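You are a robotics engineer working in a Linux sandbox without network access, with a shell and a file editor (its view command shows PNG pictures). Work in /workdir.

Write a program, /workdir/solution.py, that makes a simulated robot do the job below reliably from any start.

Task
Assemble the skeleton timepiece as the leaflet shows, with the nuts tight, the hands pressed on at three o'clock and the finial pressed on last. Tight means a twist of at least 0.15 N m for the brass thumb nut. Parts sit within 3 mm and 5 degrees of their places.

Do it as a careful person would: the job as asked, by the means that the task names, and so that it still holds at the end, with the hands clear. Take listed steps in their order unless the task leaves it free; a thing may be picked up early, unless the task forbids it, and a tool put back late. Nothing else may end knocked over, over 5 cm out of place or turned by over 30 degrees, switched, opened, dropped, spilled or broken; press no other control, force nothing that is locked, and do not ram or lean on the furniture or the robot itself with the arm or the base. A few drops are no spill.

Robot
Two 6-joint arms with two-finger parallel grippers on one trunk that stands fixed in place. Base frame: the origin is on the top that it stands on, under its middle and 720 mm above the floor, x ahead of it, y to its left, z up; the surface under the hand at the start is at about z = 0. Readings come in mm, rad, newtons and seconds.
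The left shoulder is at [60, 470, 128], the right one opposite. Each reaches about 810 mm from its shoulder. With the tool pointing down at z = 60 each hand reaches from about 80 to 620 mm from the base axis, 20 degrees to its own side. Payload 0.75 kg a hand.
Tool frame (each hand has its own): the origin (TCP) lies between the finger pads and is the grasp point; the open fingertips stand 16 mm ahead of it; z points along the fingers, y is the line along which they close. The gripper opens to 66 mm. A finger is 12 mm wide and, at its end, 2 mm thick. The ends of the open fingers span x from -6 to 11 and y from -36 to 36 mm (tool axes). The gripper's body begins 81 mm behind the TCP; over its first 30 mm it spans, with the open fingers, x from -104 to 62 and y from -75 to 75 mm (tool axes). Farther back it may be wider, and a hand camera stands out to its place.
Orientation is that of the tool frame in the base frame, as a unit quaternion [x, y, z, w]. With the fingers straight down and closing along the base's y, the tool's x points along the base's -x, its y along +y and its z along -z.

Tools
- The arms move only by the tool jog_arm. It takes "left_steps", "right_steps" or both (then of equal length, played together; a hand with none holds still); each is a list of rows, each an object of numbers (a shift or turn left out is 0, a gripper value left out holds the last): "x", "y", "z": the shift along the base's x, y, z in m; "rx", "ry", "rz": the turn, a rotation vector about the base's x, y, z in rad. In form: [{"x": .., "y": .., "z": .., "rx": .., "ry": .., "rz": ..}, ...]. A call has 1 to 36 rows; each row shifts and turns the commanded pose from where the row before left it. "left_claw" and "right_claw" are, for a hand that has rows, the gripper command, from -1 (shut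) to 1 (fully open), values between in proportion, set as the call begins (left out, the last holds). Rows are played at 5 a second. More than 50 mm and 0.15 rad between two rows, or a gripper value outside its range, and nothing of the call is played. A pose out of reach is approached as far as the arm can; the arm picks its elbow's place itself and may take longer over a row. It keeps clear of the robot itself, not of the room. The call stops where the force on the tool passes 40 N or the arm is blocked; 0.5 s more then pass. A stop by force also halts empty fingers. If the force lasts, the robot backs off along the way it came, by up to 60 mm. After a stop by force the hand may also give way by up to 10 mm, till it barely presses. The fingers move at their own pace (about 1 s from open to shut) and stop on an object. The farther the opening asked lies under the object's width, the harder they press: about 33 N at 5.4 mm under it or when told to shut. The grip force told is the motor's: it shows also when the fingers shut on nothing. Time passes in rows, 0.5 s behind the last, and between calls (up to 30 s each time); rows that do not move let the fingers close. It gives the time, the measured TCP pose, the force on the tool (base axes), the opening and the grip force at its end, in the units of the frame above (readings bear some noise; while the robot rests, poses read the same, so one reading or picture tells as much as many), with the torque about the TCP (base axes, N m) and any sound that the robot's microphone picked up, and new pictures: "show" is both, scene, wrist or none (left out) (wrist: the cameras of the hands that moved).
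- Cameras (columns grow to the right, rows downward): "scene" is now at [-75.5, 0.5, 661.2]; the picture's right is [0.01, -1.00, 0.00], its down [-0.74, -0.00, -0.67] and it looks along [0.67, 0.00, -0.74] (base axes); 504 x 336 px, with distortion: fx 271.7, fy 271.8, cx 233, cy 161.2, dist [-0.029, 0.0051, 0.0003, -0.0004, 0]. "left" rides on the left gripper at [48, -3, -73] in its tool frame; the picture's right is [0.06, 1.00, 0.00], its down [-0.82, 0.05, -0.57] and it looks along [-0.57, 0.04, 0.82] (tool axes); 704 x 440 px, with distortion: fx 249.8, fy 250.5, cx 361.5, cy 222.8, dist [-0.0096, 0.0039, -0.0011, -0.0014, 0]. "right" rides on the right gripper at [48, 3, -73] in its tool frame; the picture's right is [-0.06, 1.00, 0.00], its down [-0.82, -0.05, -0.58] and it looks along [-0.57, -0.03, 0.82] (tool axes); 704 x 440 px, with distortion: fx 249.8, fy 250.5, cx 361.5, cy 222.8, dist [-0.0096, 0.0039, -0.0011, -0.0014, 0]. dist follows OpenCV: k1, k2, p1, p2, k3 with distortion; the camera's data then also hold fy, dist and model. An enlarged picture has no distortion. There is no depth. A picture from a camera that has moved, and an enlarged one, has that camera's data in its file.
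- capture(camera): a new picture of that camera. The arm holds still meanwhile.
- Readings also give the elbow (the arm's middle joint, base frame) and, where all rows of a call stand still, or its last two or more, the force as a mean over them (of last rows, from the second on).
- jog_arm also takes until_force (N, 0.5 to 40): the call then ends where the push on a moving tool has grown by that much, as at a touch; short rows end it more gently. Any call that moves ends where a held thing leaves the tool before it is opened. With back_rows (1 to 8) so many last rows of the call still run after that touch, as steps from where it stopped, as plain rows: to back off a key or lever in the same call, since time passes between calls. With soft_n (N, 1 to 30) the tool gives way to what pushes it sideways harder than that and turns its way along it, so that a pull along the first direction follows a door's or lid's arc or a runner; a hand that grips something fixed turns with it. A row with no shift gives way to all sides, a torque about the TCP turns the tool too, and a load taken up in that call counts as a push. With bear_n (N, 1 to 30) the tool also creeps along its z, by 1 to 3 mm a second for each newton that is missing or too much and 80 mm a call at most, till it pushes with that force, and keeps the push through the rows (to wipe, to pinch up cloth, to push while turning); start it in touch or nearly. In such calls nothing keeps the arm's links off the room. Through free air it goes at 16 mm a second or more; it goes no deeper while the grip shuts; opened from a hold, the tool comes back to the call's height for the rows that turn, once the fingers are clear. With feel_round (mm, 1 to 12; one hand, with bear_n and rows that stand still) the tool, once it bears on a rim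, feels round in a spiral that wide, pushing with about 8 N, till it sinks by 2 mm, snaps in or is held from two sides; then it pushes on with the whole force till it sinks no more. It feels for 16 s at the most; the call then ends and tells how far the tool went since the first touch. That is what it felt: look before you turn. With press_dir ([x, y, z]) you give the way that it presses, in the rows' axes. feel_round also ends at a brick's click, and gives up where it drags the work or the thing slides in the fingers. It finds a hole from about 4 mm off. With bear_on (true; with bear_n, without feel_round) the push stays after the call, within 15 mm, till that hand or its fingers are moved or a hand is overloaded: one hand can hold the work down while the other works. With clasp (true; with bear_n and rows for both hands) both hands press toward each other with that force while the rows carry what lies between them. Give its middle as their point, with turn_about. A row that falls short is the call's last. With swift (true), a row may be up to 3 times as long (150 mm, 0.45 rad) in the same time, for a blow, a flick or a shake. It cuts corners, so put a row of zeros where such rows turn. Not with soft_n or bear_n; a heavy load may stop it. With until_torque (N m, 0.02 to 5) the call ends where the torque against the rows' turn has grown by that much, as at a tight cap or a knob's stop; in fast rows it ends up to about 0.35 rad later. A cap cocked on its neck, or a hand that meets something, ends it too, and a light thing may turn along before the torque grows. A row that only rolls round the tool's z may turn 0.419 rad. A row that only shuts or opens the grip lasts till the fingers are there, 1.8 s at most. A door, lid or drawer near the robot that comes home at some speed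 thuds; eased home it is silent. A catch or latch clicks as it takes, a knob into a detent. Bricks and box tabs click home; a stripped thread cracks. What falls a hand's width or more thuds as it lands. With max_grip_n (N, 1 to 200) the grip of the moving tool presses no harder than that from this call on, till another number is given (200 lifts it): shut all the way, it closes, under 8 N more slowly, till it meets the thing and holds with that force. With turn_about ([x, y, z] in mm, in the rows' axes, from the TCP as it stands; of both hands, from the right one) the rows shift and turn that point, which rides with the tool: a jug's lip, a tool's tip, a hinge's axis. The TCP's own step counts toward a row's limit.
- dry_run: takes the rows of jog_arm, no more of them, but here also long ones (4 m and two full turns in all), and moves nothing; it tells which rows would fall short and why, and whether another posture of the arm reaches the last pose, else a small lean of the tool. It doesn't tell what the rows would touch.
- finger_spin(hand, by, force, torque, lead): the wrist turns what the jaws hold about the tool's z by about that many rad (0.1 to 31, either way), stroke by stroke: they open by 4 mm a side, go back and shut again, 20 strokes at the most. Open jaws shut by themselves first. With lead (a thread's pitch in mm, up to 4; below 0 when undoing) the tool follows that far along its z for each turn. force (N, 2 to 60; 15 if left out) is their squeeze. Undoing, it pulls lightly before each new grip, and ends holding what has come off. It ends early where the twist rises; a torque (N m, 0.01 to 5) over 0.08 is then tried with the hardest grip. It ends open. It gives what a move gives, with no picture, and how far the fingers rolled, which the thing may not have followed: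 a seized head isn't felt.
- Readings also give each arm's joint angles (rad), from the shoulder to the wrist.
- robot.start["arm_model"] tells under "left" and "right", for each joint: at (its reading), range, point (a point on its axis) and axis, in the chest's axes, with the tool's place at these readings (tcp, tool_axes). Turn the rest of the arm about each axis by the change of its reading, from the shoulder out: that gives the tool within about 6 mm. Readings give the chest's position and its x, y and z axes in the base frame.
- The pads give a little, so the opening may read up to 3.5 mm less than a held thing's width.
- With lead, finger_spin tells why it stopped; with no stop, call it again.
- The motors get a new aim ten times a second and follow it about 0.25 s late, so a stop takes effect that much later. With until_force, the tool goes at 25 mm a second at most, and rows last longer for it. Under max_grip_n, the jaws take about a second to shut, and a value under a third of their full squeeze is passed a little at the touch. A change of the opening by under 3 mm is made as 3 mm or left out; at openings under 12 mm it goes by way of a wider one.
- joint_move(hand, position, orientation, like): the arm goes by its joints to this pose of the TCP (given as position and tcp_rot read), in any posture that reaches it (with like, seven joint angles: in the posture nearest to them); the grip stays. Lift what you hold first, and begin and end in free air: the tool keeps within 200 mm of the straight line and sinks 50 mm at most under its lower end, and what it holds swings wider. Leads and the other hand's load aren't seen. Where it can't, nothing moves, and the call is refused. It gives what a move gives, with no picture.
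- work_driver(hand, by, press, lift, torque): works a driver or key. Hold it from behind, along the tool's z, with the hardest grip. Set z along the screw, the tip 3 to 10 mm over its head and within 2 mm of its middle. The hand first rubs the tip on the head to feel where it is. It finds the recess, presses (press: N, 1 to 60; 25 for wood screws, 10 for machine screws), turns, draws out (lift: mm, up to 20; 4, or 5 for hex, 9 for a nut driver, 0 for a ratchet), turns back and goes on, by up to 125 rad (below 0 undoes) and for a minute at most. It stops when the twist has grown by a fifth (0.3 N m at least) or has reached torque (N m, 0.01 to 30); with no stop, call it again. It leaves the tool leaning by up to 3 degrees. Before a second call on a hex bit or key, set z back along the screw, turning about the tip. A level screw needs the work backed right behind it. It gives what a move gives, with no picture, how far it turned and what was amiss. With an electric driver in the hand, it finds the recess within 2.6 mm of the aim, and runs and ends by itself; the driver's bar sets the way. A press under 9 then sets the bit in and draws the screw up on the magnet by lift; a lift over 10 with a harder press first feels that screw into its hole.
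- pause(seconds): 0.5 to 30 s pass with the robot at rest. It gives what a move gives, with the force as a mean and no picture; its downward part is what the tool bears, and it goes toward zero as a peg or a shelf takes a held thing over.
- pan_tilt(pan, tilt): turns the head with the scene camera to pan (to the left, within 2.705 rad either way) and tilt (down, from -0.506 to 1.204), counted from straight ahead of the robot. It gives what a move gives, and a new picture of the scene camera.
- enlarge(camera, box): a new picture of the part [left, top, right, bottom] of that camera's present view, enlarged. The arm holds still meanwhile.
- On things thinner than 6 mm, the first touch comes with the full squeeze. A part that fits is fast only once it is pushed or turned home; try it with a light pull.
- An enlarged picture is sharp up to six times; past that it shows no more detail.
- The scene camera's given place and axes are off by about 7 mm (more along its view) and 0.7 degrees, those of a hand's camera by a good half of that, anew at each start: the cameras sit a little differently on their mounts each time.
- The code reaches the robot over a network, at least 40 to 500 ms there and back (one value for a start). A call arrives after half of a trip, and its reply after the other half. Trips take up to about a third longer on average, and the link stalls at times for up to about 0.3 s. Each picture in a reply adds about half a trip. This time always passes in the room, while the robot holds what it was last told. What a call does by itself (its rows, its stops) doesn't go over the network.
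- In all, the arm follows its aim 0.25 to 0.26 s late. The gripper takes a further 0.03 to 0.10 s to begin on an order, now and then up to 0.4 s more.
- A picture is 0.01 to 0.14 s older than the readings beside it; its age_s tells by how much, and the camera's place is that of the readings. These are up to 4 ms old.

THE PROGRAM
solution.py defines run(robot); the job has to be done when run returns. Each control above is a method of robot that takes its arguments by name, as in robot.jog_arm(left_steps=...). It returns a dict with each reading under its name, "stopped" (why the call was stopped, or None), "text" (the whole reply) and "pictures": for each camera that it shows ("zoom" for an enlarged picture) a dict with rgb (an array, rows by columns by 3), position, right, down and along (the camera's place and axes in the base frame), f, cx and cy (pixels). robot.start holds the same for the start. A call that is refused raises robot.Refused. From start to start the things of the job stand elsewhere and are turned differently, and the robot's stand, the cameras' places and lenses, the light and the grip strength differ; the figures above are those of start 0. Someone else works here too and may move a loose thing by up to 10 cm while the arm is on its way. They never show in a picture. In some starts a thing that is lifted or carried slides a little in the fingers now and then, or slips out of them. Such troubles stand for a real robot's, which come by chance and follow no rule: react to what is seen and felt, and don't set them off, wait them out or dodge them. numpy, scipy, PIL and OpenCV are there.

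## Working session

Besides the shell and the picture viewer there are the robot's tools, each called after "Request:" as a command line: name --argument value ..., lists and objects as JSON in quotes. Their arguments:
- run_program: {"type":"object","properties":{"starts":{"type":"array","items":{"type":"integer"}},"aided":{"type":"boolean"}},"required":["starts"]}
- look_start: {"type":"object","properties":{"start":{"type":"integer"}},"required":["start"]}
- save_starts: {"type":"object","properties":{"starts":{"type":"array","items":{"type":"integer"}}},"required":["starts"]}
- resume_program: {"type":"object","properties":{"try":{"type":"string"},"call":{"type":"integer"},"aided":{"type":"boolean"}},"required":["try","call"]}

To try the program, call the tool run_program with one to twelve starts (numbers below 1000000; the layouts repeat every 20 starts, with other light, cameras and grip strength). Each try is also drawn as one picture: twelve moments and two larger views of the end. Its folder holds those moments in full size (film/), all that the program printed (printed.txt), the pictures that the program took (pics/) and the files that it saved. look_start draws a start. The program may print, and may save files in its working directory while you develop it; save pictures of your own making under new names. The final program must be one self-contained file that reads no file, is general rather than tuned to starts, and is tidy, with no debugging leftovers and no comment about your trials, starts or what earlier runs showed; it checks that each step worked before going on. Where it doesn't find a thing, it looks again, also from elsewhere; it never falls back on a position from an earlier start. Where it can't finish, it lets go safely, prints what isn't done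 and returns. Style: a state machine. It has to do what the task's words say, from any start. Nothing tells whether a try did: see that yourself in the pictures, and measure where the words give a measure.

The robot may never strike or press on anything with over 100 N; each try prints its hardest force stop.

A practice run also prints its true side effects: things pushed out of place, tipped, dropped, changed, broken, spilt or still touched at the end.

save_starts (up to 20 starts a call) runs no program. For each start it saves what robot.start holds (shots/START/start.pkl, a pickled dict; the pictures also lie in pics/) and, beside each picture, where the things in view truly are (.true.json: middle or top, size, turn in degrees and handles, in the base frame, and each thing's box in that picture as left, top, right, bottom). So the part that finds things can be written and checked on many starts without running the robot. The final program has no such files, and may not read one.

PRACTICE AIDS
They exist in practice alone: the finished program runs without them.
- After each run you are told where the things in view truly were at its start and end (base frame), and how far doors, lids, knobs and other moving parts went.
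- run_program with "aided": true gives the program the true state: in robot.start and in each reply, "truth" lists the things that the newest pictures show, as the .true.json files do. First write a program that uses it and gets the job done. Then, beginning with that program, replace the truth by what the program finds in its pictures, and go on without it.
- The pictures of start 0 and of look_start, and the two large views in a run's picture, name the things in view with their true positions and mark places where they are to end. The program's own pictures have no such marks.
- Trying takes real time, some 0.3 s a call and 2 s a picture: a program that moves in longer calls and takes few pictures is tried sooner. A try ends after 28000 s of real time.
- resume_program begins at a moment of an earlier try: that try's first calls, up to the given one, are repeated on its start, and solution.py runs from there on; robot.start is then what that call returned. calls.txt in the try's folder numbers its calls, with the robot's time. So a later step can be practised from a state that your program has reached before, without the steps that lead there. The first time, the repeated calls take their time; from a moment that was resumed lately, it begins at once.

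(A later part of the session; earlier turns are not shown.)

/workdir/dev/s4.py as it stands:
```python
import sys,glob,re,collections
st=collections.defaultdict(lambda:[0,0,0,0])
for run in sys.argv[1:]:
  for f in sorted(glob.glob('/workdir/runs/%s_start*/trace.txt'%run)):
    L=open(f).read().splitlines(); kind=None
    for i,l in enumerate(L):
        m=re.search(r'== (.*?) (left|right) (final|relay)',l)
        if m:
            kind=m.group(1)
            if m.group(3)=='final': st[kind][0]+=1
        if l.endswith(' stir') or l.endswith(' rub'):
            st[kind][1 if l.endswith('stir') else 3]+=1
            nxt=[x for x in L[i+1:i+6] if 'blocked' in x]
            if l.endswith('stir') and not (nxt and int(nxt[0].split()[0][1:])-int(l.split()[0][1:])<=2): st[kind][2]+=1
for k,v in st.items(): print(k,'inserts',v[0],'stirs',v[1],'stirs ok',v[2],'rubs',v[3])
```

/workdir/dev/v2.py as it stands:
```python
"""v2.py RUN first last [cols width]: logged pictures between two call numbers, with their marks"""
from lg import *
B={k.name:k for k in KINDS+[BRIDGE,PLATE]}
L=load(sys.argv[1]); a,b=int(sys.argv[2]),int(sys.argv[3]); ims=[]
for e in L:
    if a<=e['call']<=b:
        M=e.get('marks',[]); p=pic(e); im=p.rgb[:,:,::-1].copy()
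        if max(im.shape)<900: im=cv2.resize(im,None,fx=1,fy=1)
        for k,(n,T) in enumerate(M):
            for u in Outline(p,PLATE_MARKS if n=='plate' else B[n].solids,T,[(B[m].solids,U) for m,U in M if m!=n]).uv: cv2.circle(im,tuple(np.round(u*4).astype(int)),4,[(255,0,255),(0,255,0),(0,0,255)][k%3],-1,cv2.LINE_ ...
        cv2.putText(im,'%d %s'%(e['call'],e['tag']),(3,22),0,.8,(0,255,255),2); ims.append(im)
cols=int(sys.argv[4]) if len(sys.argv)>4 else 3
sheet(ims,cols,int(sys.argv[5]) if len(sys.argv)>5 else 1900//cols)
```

Request:
run_program --starts '[105,107,108,109,111,112,117,118]'

```text
start 105: the program ran to its end; ended at 1572 s after 1220 calls; force stops 0; side effects: none; picture: runs/046_start105/film.png
truly, at the start (base frame, mm): mainspring barrel middle [472.0, 402.0, 29.0], turned 45.0 degrees; center wheel middle [370.0, 335.0, 32.0], turned 22.0 degrees; third wheel middle [476.0, 250.0, 32.0], turned -90.0 degrees; fourth wheel middle [411.0, 190.0, 32.0], turned -90.0 degrees; escape wheel middle [240.0, 120.0, 32.0], turned -7.0 degrees; pallet anchor middle [482.0, 174.0, 32.0], turned -171.0 degrees; brass pillar middle [302.0, 422.0, 8.0], turned -178.0 degrees; brass pillar middle [332.0, 272.0, 33.0], turned -4.0 degrees; bridge bar middle [281.0, 0.0, 24.0], turned -90.0 degrees; clock face middle [396.0, -330.0, 23.0], turned -90.0 degrees; bell stem middle [373.0, -176.0, 35.0], turned 16.0 degrees; steel bell middle [477.0, -311.0, 20.0], turned -134.0 degrees; brass thumb nut middle [254.0, -153.0, 17.0], turned -57.0 degrees; brass thumb nut middle [328.0, -297.0, 17.0], turned -161.0 degrees; brass thumb nut middle [334.0, -362.0, 17.0], turned 84.0 degrees; short hour pointer middle [337.0, -199.0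, 15.0], turned -24.0 degrees
truly, at the end (base frame, mm): mainspring barrel middle [395.0, 75.0, 58.0], turned -43.0 degrees; center wheel middle [395.0, 38.0, 58.0], turned -12.0 degrees; third wheel middle [395.0, 4.0, 58.0], turned 103.0 degrees; fourth wheel middle [396.0, -26.0, 58.0], turned 135.0 degrees; pallet anchor middle [396.0, -73.0, 58.0], turned -89.0 degrees; brass pillar middle [395.0, -107.0, 58.0], turned 139.0 degrees; brass pillar middle [395.0, 118.0, 58.0], turned 102.0 degrees; bridge bar middle [396.0, 5.0, 85.0], turned -90.0 degrees; clock face middle [395.0, 37.0, 91.0], turned -90.0 degrees; steel bell middle [455.0, -49.0, 78.0], turned -110.0 degrees; brass thumb nut middle [395.0, 118.0, 95.0], turned -66.0 degrees; brass thumb nut middle [396.0, -106.0, 95.0], turned 139.0 degrees; short hour pointer middle [395.0, 33.0, 104.0], turned -90.0 degrees; long minute pointer middle [405.0, 38.0, 114.0], turned -89.0 degrees; brass finial middle [395.0, 38.0, 126.0], turned -143.0 degrees; timepiece leaflet middle [643.0, -286.0, 133.0], turned -89.0 degrees
#216 step 3, pick: stopped in row 6 (left hand): the held thing left the tool; the commanded pose is now the measured one
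#1220 calls 1220 robot time 1572.4 wall 5164 cpu 191

start 107: the program ran to its end; ended at 1890 s after 1206 calls; force stops 0; side effects: none; picture: runs/046_start107/film.png
truly, at the start (base frame, mm): mainspring barrel middle [493.0, 383.0, 32.0], turned -44.0 degrees; center wheel middle [386.0, 335.0, 32.0], turned -90.0 degrees; third wheel middle [476.0, 250.0, 32.0], turned -90.0 degrees; fourth wheel middle [389.0, 172.0, 32.0], turned 75.0 degrees; pallet anchor middle [331.0, 197.0, 32.0], turned -90.0 degrees; brass pillar middle [328.0, 331.0, 33.0], turned 8.0 degrees; brass pillar middle [280.0, 162.0, 33.0], turned 60.0 degrees; bridge bar middle [281.0, 0.0, 24.0], turned -90.0 degrees; clock face middle [391.0, -239.0, 18.0], turned -69.0 degrees; bell stem middle [473.0, -219.0, 35.0], turned -22.0 degrees; steel bell middle [481.0, -270.0, 20.0], turned -90.0 degrees; brass thumb nut middle [232.0, -145.0, 17.0], turned 130.0 degrees; brass thumb nut middle [326.0, -260.0, 17.0], turned -90.0 degrees; brass thumb nut middle [316.0, -330.0, 17.0], turned -90.0 degrees; short hour pointer middle [499.0, -176.0, 15.0], turned 91.0 degrees; long minute pointer middle [428.0, -217.0, 15.0], turned -31.0 degrees
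truly, at the end (base frame, mm): mainspring barrel middle [397.0, 74.0, 58.0], turned -103.0 degrees; center wheel middle [396.0, 38.0, 58.0], turned -123.0 degrees; third wheel middle [396.0, 4.0, 58.0], turned 24.0 degrees; escape wheel middle [397.0, -54.0, 58.0], turned 34.0 degrees; brass pillar middle [397.0, 117.0, 58.0], turned 100.0 degrees; brass pillar middle [397.0, -106.0, 58.0], turned 134.0 degrees; bridge bar middle [397.0, 6.0, 85.0], turned -90.0 degrees; clock face middle [397.0, 38.0, 91.0], turned -90.0 degrees; bell stem middle [456.0, -50.0, 61.0], turned -22.0 degrees; steel bell middle [456.0, -50.0, 78.0], turned -64.0 degrees; brass thumb nut middle [397.0, 118.0, 95.0], turned 84.0 degrees; brass thumb nut middle [456.0, -50.0, 94.0], turned 144.0 degrees; short hour pointer middle [396.0, 32.0, 104.0], turned -89.0 degrees; long minute pointer middle [406.0, 38.0, 114.0], turned -90.0 degrees; brass finial middle [396.0, 38.0, 126.0], turned 36.0 degrees; timepiece leaflet middle [653.0, -287.0, 133.0], turned -90.0 degrees
#1206 not done: the hour hand is fast, but sits badly
#1206 calls 1206 robot time 1889.5 wall 6168 cpu 184

start 108: the program ran to its end; ended at 1939 s after 1481 calls; force stops 0; side effects: none; picture: runs/046_start108/film.png
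truly, at the start (base frame, mm): mainspring barrel middle [487.0, 378.0, 32.0], turned 28.0 degrees; center wheel middle [370.0, 342.0, 32.0], turned 43.0 degrees; third wheel middle [476.0, 250.0, 32.0], turned -90.0 degrees; fourth wheel middle [411.0, 190.0, 32.0], turned -90.0 degrees; escape wheel middle [343.0, 244.0, 32.0], turned 119.0 degrees; pallet anchor middle [341.0, 171.0, 32.0], turned -98.0 degrees; brass pillar middle [223.0, 423.0, 8.0], turned 4.0 degrees; bridge bar middle [281.0, 0.0, 24.0], turned -90.0 degrees; clock face middle [421.0, -248.0, 18.0], turned -1.0 degrees; bell stem middle [479.0, -211.0, 35.0], turned 0.0 degrees; brass thumb nut middle [310.0, -155.0, 17.0], turned 176.0 degrees; brass thumb nut middle [332.0, -271.0, 17.0], turned 56.0 degrees; brass thumb nut middle [316.0, -330.0, 17.0], turned -90.0 degrees; short hour pointer middle [342.0, -192.0, 15.0], turned 45.0 degrees; timepiece back plate middle [418.0, 0.0, 68.0], turned -90.0 degrees; clock job board middle [366.0, 0.0, 12.0], turned -90.0 degrees
truly, at the end (base frame, mm): mainspring barrel middle [396.0, 75.0, 58.0], turned -41.0 degrees; brass pillar middle [396.0, 117.0, 58.0], turned -34.0 degrees; bridge bar middle [396.0, 5.0, 85.0], turned -90.0 degrees; clock face middle [396.0, 37.0, 91.0], turned -90.0 degrees; steel bell middle [455.0, -51.0, 78.0], turned 129.0 degrees; brass thumb nut middle [396.0, 118.0, 95.0], turned 143.0 degrees; brass thumb nut middle [396.0, -106.0, 95.0], turned 100.0 degrees; short hour pointer middle [396.0, 32.0, 104.0], turned -89.0 degrees; long minute pointer middle [406.0, 38.0, 114.0], turned -90.0 degrees; brass finial middle [396.0, 38.0, 126.0], turned -130.0 degrees; timepiece leaflet middle [640.0, -285.0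, 133.0], turned -90.0 degrees; modular synthesizer case middle [355.0, -340.0, -181.0], turned 0.0 degrees
#568 step 11, insert: the part has slid too far in the fingers
#1219 step 15, insert: the part did not go on its post
#1481 calls 1481 robot time 1938.5 wall 6210 cpu 267

start 109: the program ran to its end; ended at 1667 s after 1121 calls; force stops 0; side effects: none; picture: runs/046_start109/film.png
truly, at the start (base frame, mm): mainspring barrel middle [459.0, 387.0, 32.0], turned 35.0 degrees; center wheel middle [370.0, 318.0, 32.0], turned 5.0 degrees; third wheel middle [452.0, 260.0, 32.0], turned -48.0 degrees; fourth wheel middle [411.0, 190.0, 32.0], turned -90.0 degrees; escape wheel middle [203.0, 160.0, 32.0], turned -130.0 degrees; pallet anchor middle [356.0, 216.0, 32.0], turned -107.0 degrees; brass pillar middle [319.0, 378.0, 33.0], turned -122.0 degrees; brass pillar middle [320.0, 123.0, 33.0], turned -9.0 degrees; bridge bar middle [281.0, 0.0, 24.0], turned -90.0 degrees; clock face middle [375.0, -313.0, 20.0], turned -1.0 degrees; bell stem middle [439.0, -193.0, 35.0], turned 145.0 degrees; steel bell middle [439.0, -402.0, 17.0], turned 9.0 degrees; brass thumb nut middle [326.0, -190.0, 17.0], turned -90.0 degrees; brass thumb nut middle [326.0, -260.0, 17.0], turned -90.0 degrees; brass thumb nut middle [316.0, -330.0, 17.0], turned -90.0 degrees; short hour pointer middle [336.0, -157.0, 15.0], turned -172.0 degrees
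truly, at the end (base frame, mm): mainspring barrel middle [395.0, 76.0, 58.0], turned -32.0 degrees; center wheel middle [396.0, 39.0, 58.0], turned -21.0 degrees; third wheel middle [397.0, 4.0, 58.0], turned -112.0 degrees; escape wheel middle [396.0, -53.0, 58.0], turned -123.0 degrees; brass pillar middle [396.0, 119.0, 58.0], turned -24.0 degrees; brass pillar middle [397.0, -105.0, 58.0], turned 41.0 degrees; bridge bar middle [396.0, 7.0, 85.0], turned -90.0 degrees; clock face middle [395.0, 38.0, 91.0], turned -89.0 degrees; bell stem middle [456.0, -49.0, 61.0], turned 156.0 degrees; steel bell middle [457.0, -49.0, 78.0], turned 111.0 degrees; brass thumb nut middle [396.0, 119.0, 95.0], turned -123.0 degrees; brass thumb nut middle [456.0, -49.0, 94.0], turned -101.0 degrees; short hour pointer middle [396.0, 33.0, 104.0], turned -90.0 degrees; long minute pointer middle [406.0, 39.0, 114.0], turned -90.0 degrees; brass finial middle [396.0, 39.0, 126.0], turned -32.0 degrees; timepiece leaflet middle [640.0, -285.0, 133.0], turned -90.0 degrees
#1121 calls 1121 robot time 1667.1 wall 5371 cpu 143

start 111: the program ran to its end; ended at 1717 s after 1255 calls; force stops 0; side effects: none; picture: runs/046_start111/film.png
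truly, at the start (base frame, mm): mainspring barrel middle [393.0, 257.0, 33.0], turned -133.0 degrees; center wheel middle [362.0, 350.0, 22.0], turned -142.0 degrees; fourth wheel middle [489.0, 131.0, 32.0], turned -47.0 degrees; pallet anchor middle [360.0, 157.0, 32.0], turned 69.0 degrees; brass pillar middle [248.0, 365.0, 8.0], turned -172.0 degrees; bridge bar middle [281.0, -50.0, 24.0], turned -90.0 degrees; clock face middle [388.0, -278.0, 17.0], turned -105.0 degrees; bell stem middle [519.0, -261.0, 35.0], turned 37.0 degrees; steel bell middle [481.0, -320.0, 20.0], turned -90.0 degrees; brass thumb nut middle [309.0, -225.0, 17.0], turned -8.0 degrees; brass thumb nut middle [328.0, -333.0, 17.0], turned 3.0 degrees; brass thumb nut middle [316.0, -380.0, 17.0], turned -90.0 degrees; short hour pointer middle [461.0, -229.0, 15.0], turned -39.0 degrees; long minute pointer middle [492.0, -376.0, 15.0], turned -176.0 degrees; timepiece back plate middle [418.0, -50.0, 68.0], turned -90.0 degrees; clock job board middle [366.0, -50.0, 12.0], turned -90.0 degrees
truly, at the end (base frame, mm): mainspring barrel middle [396.0, 25.0, 58.0], turned -169.0 degrees; center wheel middle [396.0, -12.0, 58.0], turned -169.0 degrees; third wheel middle [396.0, -47.0, 58.0], turned 88.0 degrees; escape wheel middle [396.0, -103.0, 58.0], turned -144.0 degrees; brass pillar middle [395.0, -157.0, 58.0], turned -156.0 degrees; brass pillar middle [395.0, 68.0, 58.0], turned 58.0 degrees; bridge bar middle [396.0, -44.0, 85.0], turned -90.0 degrees; clock face middle [397.0, -12.0, 91.0], turned -90.0 degrees; short hour pointer middle [396.0, -18.0, 104.0], turned -89.0 degrees; long minute pointer middle [406.0, -13.0, 114.0], turned -90.0 degrees; brass finial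 middle [396.0, -13.0, 126.0], turned 169.0 degrees; timepiece leaflet middle [645.0, -345.0, 133.0], turned -91.0 degrees; clock job board middle [366.0, -50.0, 12.0], turned -90.0 degrees; timepiece back plate middle [418.0, -51.0, 68.0], turned -90.0 degrees
#1007 step 15, pick: the part is not seen in the fingers
#1255 calls 1255 robot time 1716.9 wall 5567 cpu 219

start 112: the program ran to its end; ended at 1999 s after 1303 calls; force stops 0; side effects: none; picture: runs/046_start112/film.png
truly, at the start (base frame, mm): mainspring barrel middle [514.0, 438.0, 32.0], turned -146.0 degrees; center wheel middle [386.0, 385.0, 32.0], turned -90.0 degrees; third wheel middle [437.0, 293.0, 32.0], turned 126.0 degrees; fourth wheel middle [419.0, 230.0, 32.0], turned 1.0 degrees; escape wheel middle [216.0, 175.0, 32.0], turned -179.0 degrees; pallet anchor middle [354.0, 246.0, 32.0], turned -118.0 degrees; brass pillar middle [293.0, 466.0, 8.0], turned 1.0 degrees; brass pillar middle [225.0, 116.0, 33.0], turned -159.0 degrees; bridge bar middle [281.0, 50.0, 24.0], turned -90.0 degrees; clock face middle [388.0, -226.0, 18.0], turned -119.0 degrees; bell stem middle [403.0, -164.0, 35.0], turned 83.0 degrees; steel bell middle [481.0, -220.0, 20.0], turned -90.0 degrees; brass thumb nut middle [326.0, -140.0, 17.0], turned -90.0 degrees; brass thumb nut middle [326.0, -210.0, 17.0], turned -90.0 degrees; brass thumb nut middle [314.0, -353.0, 11.0], turned -4.0 degrees; short hour pointer middle [494.0, -105.0, 15.0], turned 172.0 degrees
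truly, at the end (base frame, mm): mainspring barrel middle [397.0, 124.0, 58.0], turned 127.0 degrees; brass pillar middle [396.0, 168.0, 58.0], turned -33.0 degrees; bridge bar middle [397.0, 55.0, 85.0], turned -90.0 degrees; clock face middle [396.0, 88.0, 91.0], turned -90.0 degrees; steel bell middle [457.0, -1.0, 78.0], turned 17.0 degrees; brass thumb nut middle [397.0, 168.0, 95.0], turned -128.0 degrees; brass thumb nut middle [457.0, 0.0, 94.0], turned 55.0 degrees; short hour pointer middle [397.0, 82.0, 104.0], turned -89.0 degrees; long minute pointer middle [406.0, 88.0, 114.0], turned -90.0 degrees; brass finial middle [397.0, 88.0, 126.0], turned 167.0 degrees; timepiece leaflet middle [650.0, -245.0, 133.0], turned -92.0 degrees; clock job board middle [366.0, 50.0, 12.0], turned -90.0 degrees; timepiece back plate middle [419.0, 50.0, 68.0], turned -90.0 degrees
#359 step 7, pick: stopped in row 6 (right hand): the held thing left the tool; the commanded pose is now the measured one
#1045 step 15, pick: the fingers were stopped on their way down
#1303 calls 1303 robot time 1998.5 wall 5844 cpu 280

start 117: the program ran to its end; ended at 2267 s after 1330 calls; force stops 0; side effects: none; picture: runs/046_start117/film.png
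truly, at the start (base frame, mm): mainspring barrel middle [529.0, 327.0, 32.0], turned 92.0 degrees; center wheel middle [379.0, 426.0, 20.0], turned 128.0 degrees; third wheel middle [360.0, 317.0, 32.0], turned -103.0 degrees; fourth wheel middle [426.0, 175.0, 32.0], turned 16.0 degrees; pallet anchor middle [495.0, 210.0, 32.0], turned -116.0 degrees; brass pillar middle [313.0, 422.0, 8.0], turned 179.0 degrees; bridge bar middle [281.0, 0.0, 24.0], turned -90.0 degrees; clock face middle [350.0, -316.0, 17.0], turned 85.0 degrees; bell stem middle [396.0, -209.0, 35.0], turned -149.0 degrees; steel bell middle [483.0, -257.0, 20.0], turned -79.0 degrees; brass thumb nut middle [326.0, -260.0, 17.0], turned -90.0 degrees; brass thumb nut middle [327.0, -379.0, 17.0], turned -147.0 degrees; short hour pointer middle [352.0, -192.0, 15.0], turned 140.0 degrees; long minute pointer middle [393.0, -395.0, 12.0], turned -51.0 degrees; timepiece back plate middle [418.0, 0.0, 68.0], turned -90.0 degrees; clock job board middle [366.0, 0.0, 12.0], turned -90.0 degrees
truly, at the end (base frame, mm): mainspring barrel middle [396.0, 75.0, 58.0], turned -10.0 degrees; brass pillar middle [396.0, 118.0, 58.0], turned 116.0 degrees; bridge bar middle [397.0, 6.0, 85.0], turned -90.0 degrees; clock face middle [396.0, 38.0, 91.0], turned -91.0 degrees; steel bell middle [456.0, -51.0, 78.0], turned -36.0 degrees; brass thumb nut middle [396.0, 118.0, 95.0], turned 37.0 degrees; brass thumb nut middle [456.0, -51.0, 94.0], turned -122.0 degrees; short hour pointer middle [396.0, 32.0, 104.0], turned -89.0 degrees; long minute pointer middle [406.0, 38.0, 114.0], turned -89.0 degrees; brass finial middle [396.0, 38.0, 126.0], turned 123.0 degrees; timepiece leaflet middle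 [640.0, -285.0, 133.0], turned -90.0 degrees
#1175 step 17, pick: the part has slid too far in the fingers
#1330 calls 1330 robot time 2267.1 wall 6457 cpu 255

start 118: the program ran to its end; ended at 1868 s after 1341 calls; force stops 0; side effects: none; picture: runs/046_start118/film.png
truly, at the start (base frame, mm): mainspring barrel middle [471.0, 382.0, 32.0], turned 7.0 degrees; center wheel middle [318.0, 366.0, 32.0], turned -29.0 degrees; third wheel middle [426.0, 250.0, 32.0], turned -90.0 degrees; fourth wheel middle [393.0, 177.0, 32.0], turned 170.0 degrees; escape wheel middle [296.0, 293.0, 32.0], turned -86.0 degrees; pallet anchor middle [281.0, 197.0, 32.0], turned -90.0 degrees; bridge bar middle [231.0, 0.0, 24.0], turned -90.0 degrees; clock face middle [424.0, -234.0, 17.0], turned 150.0 degrees; bell stem middle [335.0, -217.0, 35.0], turned 88.0 degrees; steel bell middle [305.0, -403.0, 17.0], turned 82.0 degrees; brass thumb nut middle [276.0, -260.0, 17.0], turned -90.0 degrees; brass thumb nut middle [278.0, -302.0, 17.0], turned 100.0 degrees; short hour pointer middle [372.0, -197.0, 15.0], turned -60.0 degrees; long minute pointer middle [399.0, -388.0, 15.0], turned 177.0 degrees; brass finial middle [400.0, -348.0, 17.0], turned -177.0 degrees; timepiece back plate middle [368.0, 0.0, 68.0], turned -90.0 degrees
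truly, at the end (base frame, mm): mainspring barrel middle [347.0, 74.0, 58.0], turned -56.0 degrees; center wheel middle [346.0, 37.0, 58.0], turned -68.0 degrees; third wheel middle [346.0, 3.0, 58.0], turned -140.0 degrees; fourth wheel middle [345.0, -26.0, 58.0], turned 147.0 degrees; escape wheel middle [346.0, -53.0, 58.0], turned -110.0 degrees; pallet anchor middle [345.0, -73.0, 58.0], turned -83.0 degrees; brass pillar middle [346.0, -106.0, 58.0], turned 113.0 degrees; brass pillar middle [346.0, 118.0, 58.0], turned -16.0 degrees; bridge bar middle [346.0, 5.0, 85.0], turned -90.0 degrees; clock face middle [424.0, -234.0, 17.0], turned 150.0 degrees; bell stem middle [406.0, -50.0, 61.0], turned 69.0 degrees; steel bell middle [407.0, -50.0, 78.0], turned -143.0 degrees; brass thumb nut middle [346.0, 118.0, 95.0], turned -83.0 degrees; brass thumb nut middle [346.0, -106.0, 95.0], turned -69.0 degrees; long minute pointer middle [399.0, -388.0, 15.0], turned 177.0 degrees; brass finial middle [400.0, -348.0, 17.0], turned -177.0 degrees
#847 step 14, screw: it is not where it was
#864 step 14, check: the part is not seen on its post
#1025 step 14, pick: it is not where it was
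#1098 step 14, pick: it is not where it was
#1258 step 14, pick: it is not where it was
#1333 step 14, pick: it is not where it was
#1341 not done: brass thumb nut, clock face, hour hand, minute hand, finial
#1341 calls 1341 robot time 1867.4 wall 4743 cpu 230
```

```bash
cd /workdir; awk '/^#8[2-9][0-9] /' runs/046_start118/trace.txt | cut -c1-200 | head -70
```

```text
#820 offset [0.2 -6.2 10.7] tilt [0. 0.7 0. ] [6.1 7.7 -0.9]
#822 offset [0.1 -4.6 10.8] tilt [-0.5 0.4 0. ] [5.7 6.3 1.6]
#824 offset [-3.1 -3.7 9.8] tilt [0.3 -0.5 0.1] [-2.4 -3.4 1.7]
#826 offset [-0.5 -4.6 9.9] tilt [-0.5 0.2 0.1] [3.4 4.1 0.9]
#828 offset [-1.6 -3.6 8. ] tilt [-0.6 0.1 -0.3] [2.6 3.1 2.9]
#830 held 0.79 pad [-0.4 -0. 0.6] turn [-0.2 -1.4 -0. ] opening 20.50
#830 offset [-3.6 -4.8 -8.7] tilt [2.3 -0.4 -0.3] [-2.6 -2.6 2.3]
#830 blocked; bias [0. 0. 0.]
#832 offset [-3.4 -4.6 2.8] tilt [1.5 -1.2 -0.3] [1.1 0.1 -4.3]
#834 offset [-0.1 3. 4.2] tilt [-1.3 -0.1 0.4] [8.3 8.1 1.7]
#836 offset [-1.1 0.3 3.4] tilt [-0.3 0.6 0.2] [0.2 -1.3 0.7]
#838 offset [0.4 0.5 3. ] tilt [-0.6 0.9 0.1] [7.9 10.2 2.5]
#840 offset [-1.6 -2.3 -9.2] tilt [1.3 1.4 0. ] [-10.2 -11.3 -2.5]
#844 strokes right 0.00 26
#847 find 0.28 [417.4 -48.4 102.7] [7. -0.7 6.7] 0.09
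#847 !! step 14, screw: it is not where it was
#861 plate 0.73 32 [2.9 0.7 2.4] [0. 0.4 0.5]
#861 check 0.12 [0.7 -0.8 12.8] [0.1 -0.1 -0. ] []
#864 plate 0.81 25 [2.4 -0. -0.7] [-0.1 0.6 0.4]
#864 check 0.15 [-0.5 0.8 12.1] [0. -0. -0.] []
#864 !! step 14, check: the part is not seen on its post
```

```bash
cd /workdir; for s in 105 107 108 109 111 112 117 118; do echo "== $s"; awk '/== pallet/,/== bell stem/' runs/046_start$s/trace.txt | grep "check\|!!" | cut -c1-200; done; python dev/s4.py 046; grep -h -A3 "hang" runs/046_start*/trace.txt | cut -c1-120 | grep -v "held\|plate"
```

```text
== 105
#376 check 0.83 [0. -0.1 1.1] [0.4 -0.4 0.6] []
== 107
#343 check 0.79 [-0.6 0.6 0.6] [-0.6 -0. 1. ] []
== 108
#335 check 0.91 [-0.1 -0.7 0.4] [-0.6 -0.3 0.2] []
== 109
#329 !! aim lost [0. 0. -0.1 -0. 0. -0. ]
#366 check 0.85 [0.1 0.5 0.4] [-0.7 -0.2 0.6] []
== 111
#368 check 0.86 [-0.1 -0.5 1. ] [0.6 -0.3 0.3] []
== 112
#346 check 0.83 [-0.7 0.1 0.7] [-0.7 -0.2 -0.1] []
== 117
#368 check 0.81 [0. -0.5 1. ] [-0.4 0.3 -1.2] []
== 118
#323 check 0.83 [-0.6 0.1 0.6] [-0.4 -0.3 0.2] []
mainspring barrel inserts 8 stirs 0 stirs ok 0 rubs 0
center wheel inserts 8 stirs 5 stirs ok 0 rubs 0
third wheel inserts 9 stirs 1 stirs ok 0 rubs 0
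fourth wheel inserts 8 stirs 1 stirs ok 0 rubs 0
escape wheel inserts 8 stirs 0 stirs ok 0 rubs 3
pallet anchor inserts 8 stirs 0 stirs ok 0 rubs 0
bell stem inserts 9 stirs 1 stirs ok 1 rubs 3
brass pillar inserts 16 stirs 2 stirs ok 0 rubs 6
steel bell inserts 8 stirs 0 stirs ok 0 rubs 0
bridge bar inserts 9 stirs 7 stirs ok 3 rubs 4
brass thumb nut inserts 28 stirs 8 stirs ok 6 rubs 0
clock face inserts 9 stirs 8 stirs ok 0 rubs 0
hour hand inserts 7 stirs 1 stirs ok 0 rubs 0
minute hand inserts 7 stirs 1 stirs ok 0 rubs 0
finial inserts 7 stirs 1 stirs ok 1 rubs 2
#446 hang 53.61 rub
#449 offset [-0.1 0.2 -21.1] tilt [0.1 -0.4 0.3] [-0.2 1.5 1.4]
#451 offset [0.4 -0.4 -62.1] tilt [0. 0.3 0.3] [-0.4 -1.1 4.2]
--
#301 hang 4.19 rub
#304 offset [-0.2 -0.8 -39.3] tilt [0.2 0. 0.5] [11.7 14.1 0.3]
#308 check 0.75 [0. -0.6 0.7] [0.2 -0. 0. ] []
--
#371 hang 51.38 rub
#374 offset [0. -0.1 -18.7] tilt [-2.5 4.2 0.2] [12. 14.2 0.1]
#376 offset [0.4 0.6 -61.9] tilt [-0. 0.3 0.4] [8.6 7.5 0.5]
--
#455 hang 11.67 rub
#458 offset [0.7 0. -63. ] tilt [0.5 -0.4 -0.1] [0.9 1.1 5.9]
#462 check 0.85 [0.2 -0.1 -0. ] [0.8 -0.3 0. ] []
#463 == steel bell right final cost 5.22 pitch 10 h 7.00 from [485.4 -270.7 20. ] 0 to [460.6 -50.1 69. ] 0
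--
#300 hang 6.81 rub
#303 offset [0. -0.1 -39.7] tilt [0. -0. -0.3] [10.2 -12.5 2.3]
#307 check 0.80 [0.2 -0. 0.5] [-0.1 -0.2 0. ] []
#308 == pallet anchor left final cost 10.10 pitch 30 h 40.50 from [341.6 166.6 32. ] 0 to [396.3 -78.9 36. ] 0
--
#448 hang 53.80 rub
#451 offset [-0.7 0.3 -18.6] tilt [0.6 0.6 -0.4] [0.1 0.9 2.6]
#453 offset [0.6 -0. -49.9] tilt [-0.3 0.1 -0.3] [-0.2 2.9 16.3]
#455 offset [0.6 0. -49.9] tilt [-0.3 0. -0.3] [-6. -5.9 15.5]
#455 hang 12.79 rub
#458 offset [-0.2 0.1 -61.9] tilt [-0.7 0.1 -0.4] [8.6 10.8 0.8]
#462 check 0.88 [-0.2 0.5 0.9] [-0.6 -0.2 0. ] []
#463 == steel bell right final cost 5.12 pitch 10 h 7.00 from [473.1 -377.6 20. ] 0 to [456.7 -49.6 69. ] 0
--
#321 hang 5.92 rub
#324 offset [0.2 0.1 -37.4] tilt [0. -0.1 0.2] [11. -17.9 0.9]
#328 check 0.76 [-0. -0. 0.5] [-0.5 -0.3 0. ] []
--
#460 hang 52.42 rub
#463 offset [0.8 0.1 -20.2] tilt [0.1 -0. -0.2] [6. 7.2 -1.5]
#465 offset [0.6 -0.3 -61. ] tilt [0.1 0.1 -0.5] [0.7 1.9 3.4]
#469 check 0.87 [0.3 -0.3 0.5] [-0. 0.1 -0. ] []
--
#573 hang 8.38 rub
#576 offset [0.2 0.7 -36.8] tilt [0.3 -1.1 0.1] [10.3 13.5 2.9]
#576 hang 8.63 rub
#579 offset [-0.6 0. -43.6] tilt [0.6 -0.2 -0. ] [-0.2 0.6 -1.1]
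#585 check 0.91 [0. 0.7 -0.1] [0. 1.2 -0.1] []
--
#1233 hang 3.33 rub
#1236 offset [-0. -0.2 -1.4] tilt [-0.2 1. 0.4] [-1.8 -4. -3.8]
#1236 hang 5.56 rub
#1239 offset [-0.5 -0.4 -4.7] tilt [-0. -0.2 -0. ] [7.7 11.4 1.4]
#1240 push 0 sunk 0.25 load 2.80 [5.6 8.3 5.8] []
#1241 push 1 sunk 0.26 load 0.44 [3.1 5. 2.2] []
--
#390 hang 51.59 rub
#393 offset [0.1 -0.1 -18.4] tilt [-2.7 -2.6 0.3] [13.1 15. 0.6]
--
#426 hang 11.81 rub
#429 offset [0. 0.1 -62.8] tilt [0.2 0.7 -0.1] [1.1 -0.3 3.9]
--
#572 hang 8.50 rub
#575 offset [1.1 -1.1 -36.5] tilt [0.1 -0.5 0.1] [8.9 -11.6 3.5]
#575 hang 8.65 rub
#578 offset [0.1 -0.1 -44.4] tilt [0.1 -0.3 0. ] [12. -14.4 -1.6]
#584 check 0.90 [0.5 -0.1 -0.4] [0.1 1.3 0. ] []
--
#350 hang 51.14 rub
#353 offset [0.2 -0.1 -19.9] tilt [-0.8 0.6 -0. ] [4.9 6.6 -2.9]
#355 offset [1.3 1.1 -62.3] tilt [0.5 -0.3 -0.2] [-0.1 1.1 1.9]
#359 check 0.85 [1.3 1.2 -1.4] [-0.2 -0.1 -0. ] []
```

```bash
cd /workdir; awk '/^#(79[0-9]|8[01][0-9]|820) /' runs/046_start118/trace.txt | cut -c1-200 | tail -22; awk '/^#(86[5-9]|8[7-9][0-9]|9[0-9][0-9]|1[0-9][0-9][0-9]) /' runs/046_start118/trace.txt | cut -c1-170 | head -70; cd dev; python v2.py 046_start118 810 865 4 500
```

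```text
#790 find 0.92 [350.2 -104.8 88.6] [-0.1 -0.3 -0.1] 0.22
#792 reach 0 0.60 [-1.5 0.4 -0.7] 0.29
#793 reach 0 0.60 [1. -0.2 -0.8] 0.58
#794 shut 20.50 23.00 [1.3 -0.6 0.7] [-0.5 -1. 0.1]
#795 wring 0.25 step 0.03 [3.5 2.5 -0.5] 20.50 []
#796 wring 0.24 step 0.02 [2.7 3.2 0.7] 20.50 []
#797 wring 0.30 step 0.02 [3.7 2.9 -0.2] 20.50 []
#801 plate 0.87 129 [0.9 -0.3 3.8] [0.3 -0.9 0.6]
#801 check 0.79 [-1. 0. -3.1] [0.2 0.1 0.1] []
#802 == brass thumb nut right final cost 1.95 pitch 0 h 7.33 from [284.9 -301. 16.5] 0 to [410.4 -47.7 89. ] 0
#805 find 0.80 [284.4 -301.4 10.5] [-0.5 -0.4 0.5] 0.53
#807 find 0.83 [284.4 -301.7 10.7] [-0. -0.3 0.2] 0.39
#810 reach 0 0.60 [-0.3 -0.8 0.8] -0.83
#811 shut 20.50 23.00 [-0.2 -0.3 -0.8] [2.3 1. 0.3]
#813 held 0.80 pad [0.3 -0.2 0.8] turn [0.1 0.1 0. ] opening 20.50
#816 held 0.85 pad [-0.4 -0.2 0.8] turn [-0.2 -1.5 -0. ] opening 20.50
#816 plate 0.90 256 [-1.1 1.3 6.6] [0.2 -1. 0.5]
#816 offset [2.7 -0.5 15. ] tilt [1.5 -1.9 -0. ] [13.7 14.7 2.6]
#818 plate 0.85 185 [0.7 -0.1 1. ] [0.4 -0.6 0.5]
#818 offset [-1. 0.5 6.8] tilt [-0.5 0.8 0.1] [12. 15.4 2. ]
#820 offset [0.2 -6.2 10.7] tilt [0. 0.7 0. ] [6.1 7.7 -0.9]
#911 hunch brass thumb nut [235.8 -58.1 21.7] 91.55 0.59 0.12 []
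#915 hunch brass thumb nut [223.2 -58.4 21.6] 88.67 0.73 0.05 []
#955 hunch brass thumb nut [438.6 -118.1 21.6] 68.97 0.81 0.00 []
#969 hunch brass thumb nut [237.2 -63.7 21.7] 69.99 0.72 0.48 []
#973 hunch brass thumb nut [236.4 -63.5 21.6] 69.47 0.73 0.46 []
#995 hunch brass thumb nut [223.1 -63.8 21.6] 67.72 0.72 0.51 []
#1022 == brass thumb nut left final cost 8.13 pitch -30 h 7.33 from [223.1 -63.8 21.6] 68 to [400. -48.8 89. ] 0
#1025 find 0.26 [222.8 -62.5 13.3] [-0.3 7.3 -5.8] 66.07
#1025 !! step 14, pick: it is not where it was
#1052 hunch brass thumb nut [222.6 73.9 21.6] 69.57 0.63 0.22 []
#1069 hunch brass thumb nut [234.7 -56.3 21.8] 75.37 0.70 0.00 []
#1078 hunch brass thumb nut [222.8 73.9 21.6] 68.72 0.52 0.48 []
#1094 == brass thumb nut right final cost 7.73 pitch -30 h 7.33 from [222.8 73.9 21.6] 69 to [400. -48.8 89. ] 0
#1098 find 0.21 [223.2 68.8 19.6] [0.5 -11.1 0.4] 70.74
#1098 !! step 14, pick: it is not where it was
#1130 hunch brass thumb nut [437.5 91. 21.4] 62.83 0.61 0.00 []
#1139 hunch brass thumb nut [235.9 -57.9 21.6] 91.21 0.66 0.12 []
#1193 hunch brass thumb nut [238.2 -64.1 21.7] 71.39 0.67 0.30 []
#1199 hunch brass thumb nut [238.8 -63.2 21.7] 69.98 0.70 0.36 []
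#1223 hunch brass thumb nut [223. -63.9 21.6] 67.67 0.72 0.44 []
#1254 == brass thumb nut right final cost 10.13 pitch 40 h 7.33 from [223. -63.9 21.6] 68 to [400. -48.8 89. ] 0
#1258 find 0.19 [236.6 -68.2 28.7] [13.6 1.7 9.6] 68.08
#1258 !! step 14, pick: it is not where it was
#1288 hunch brass thumb nut [238.2 73.6 21.6] 68.11 0.58 0.47 []
#1299 hunch brass thumb nut [237.1 -56. 21.7] 71.23 0.75 0.00 []
#1305 hunch brass thumb nut [222.5 -58.2 21.7] 82.37 0.66 0.13 []
#1314 hunch brass thumb nut [222.1 74.2 21.7] 71.12 0.51 0.00 []
#1330 == brass thumb nut left final cost 19.80 pitch 40 h 12.00 from [238.2 73.6 21.6] 68 to [400. -48.8 89. ] 0
#1333 find 0.29 [240.1 73.5 11.6] [2. -6.1 -7.6] 68.14
#1333 !! step 14, pick: it is not where it was
#1341 !! not done: brass thumb nut, clock face, hour hand, minute hand, finial
#1341 !! calls 1341 robot time 1867.40 wall 4743 cpu 230
```

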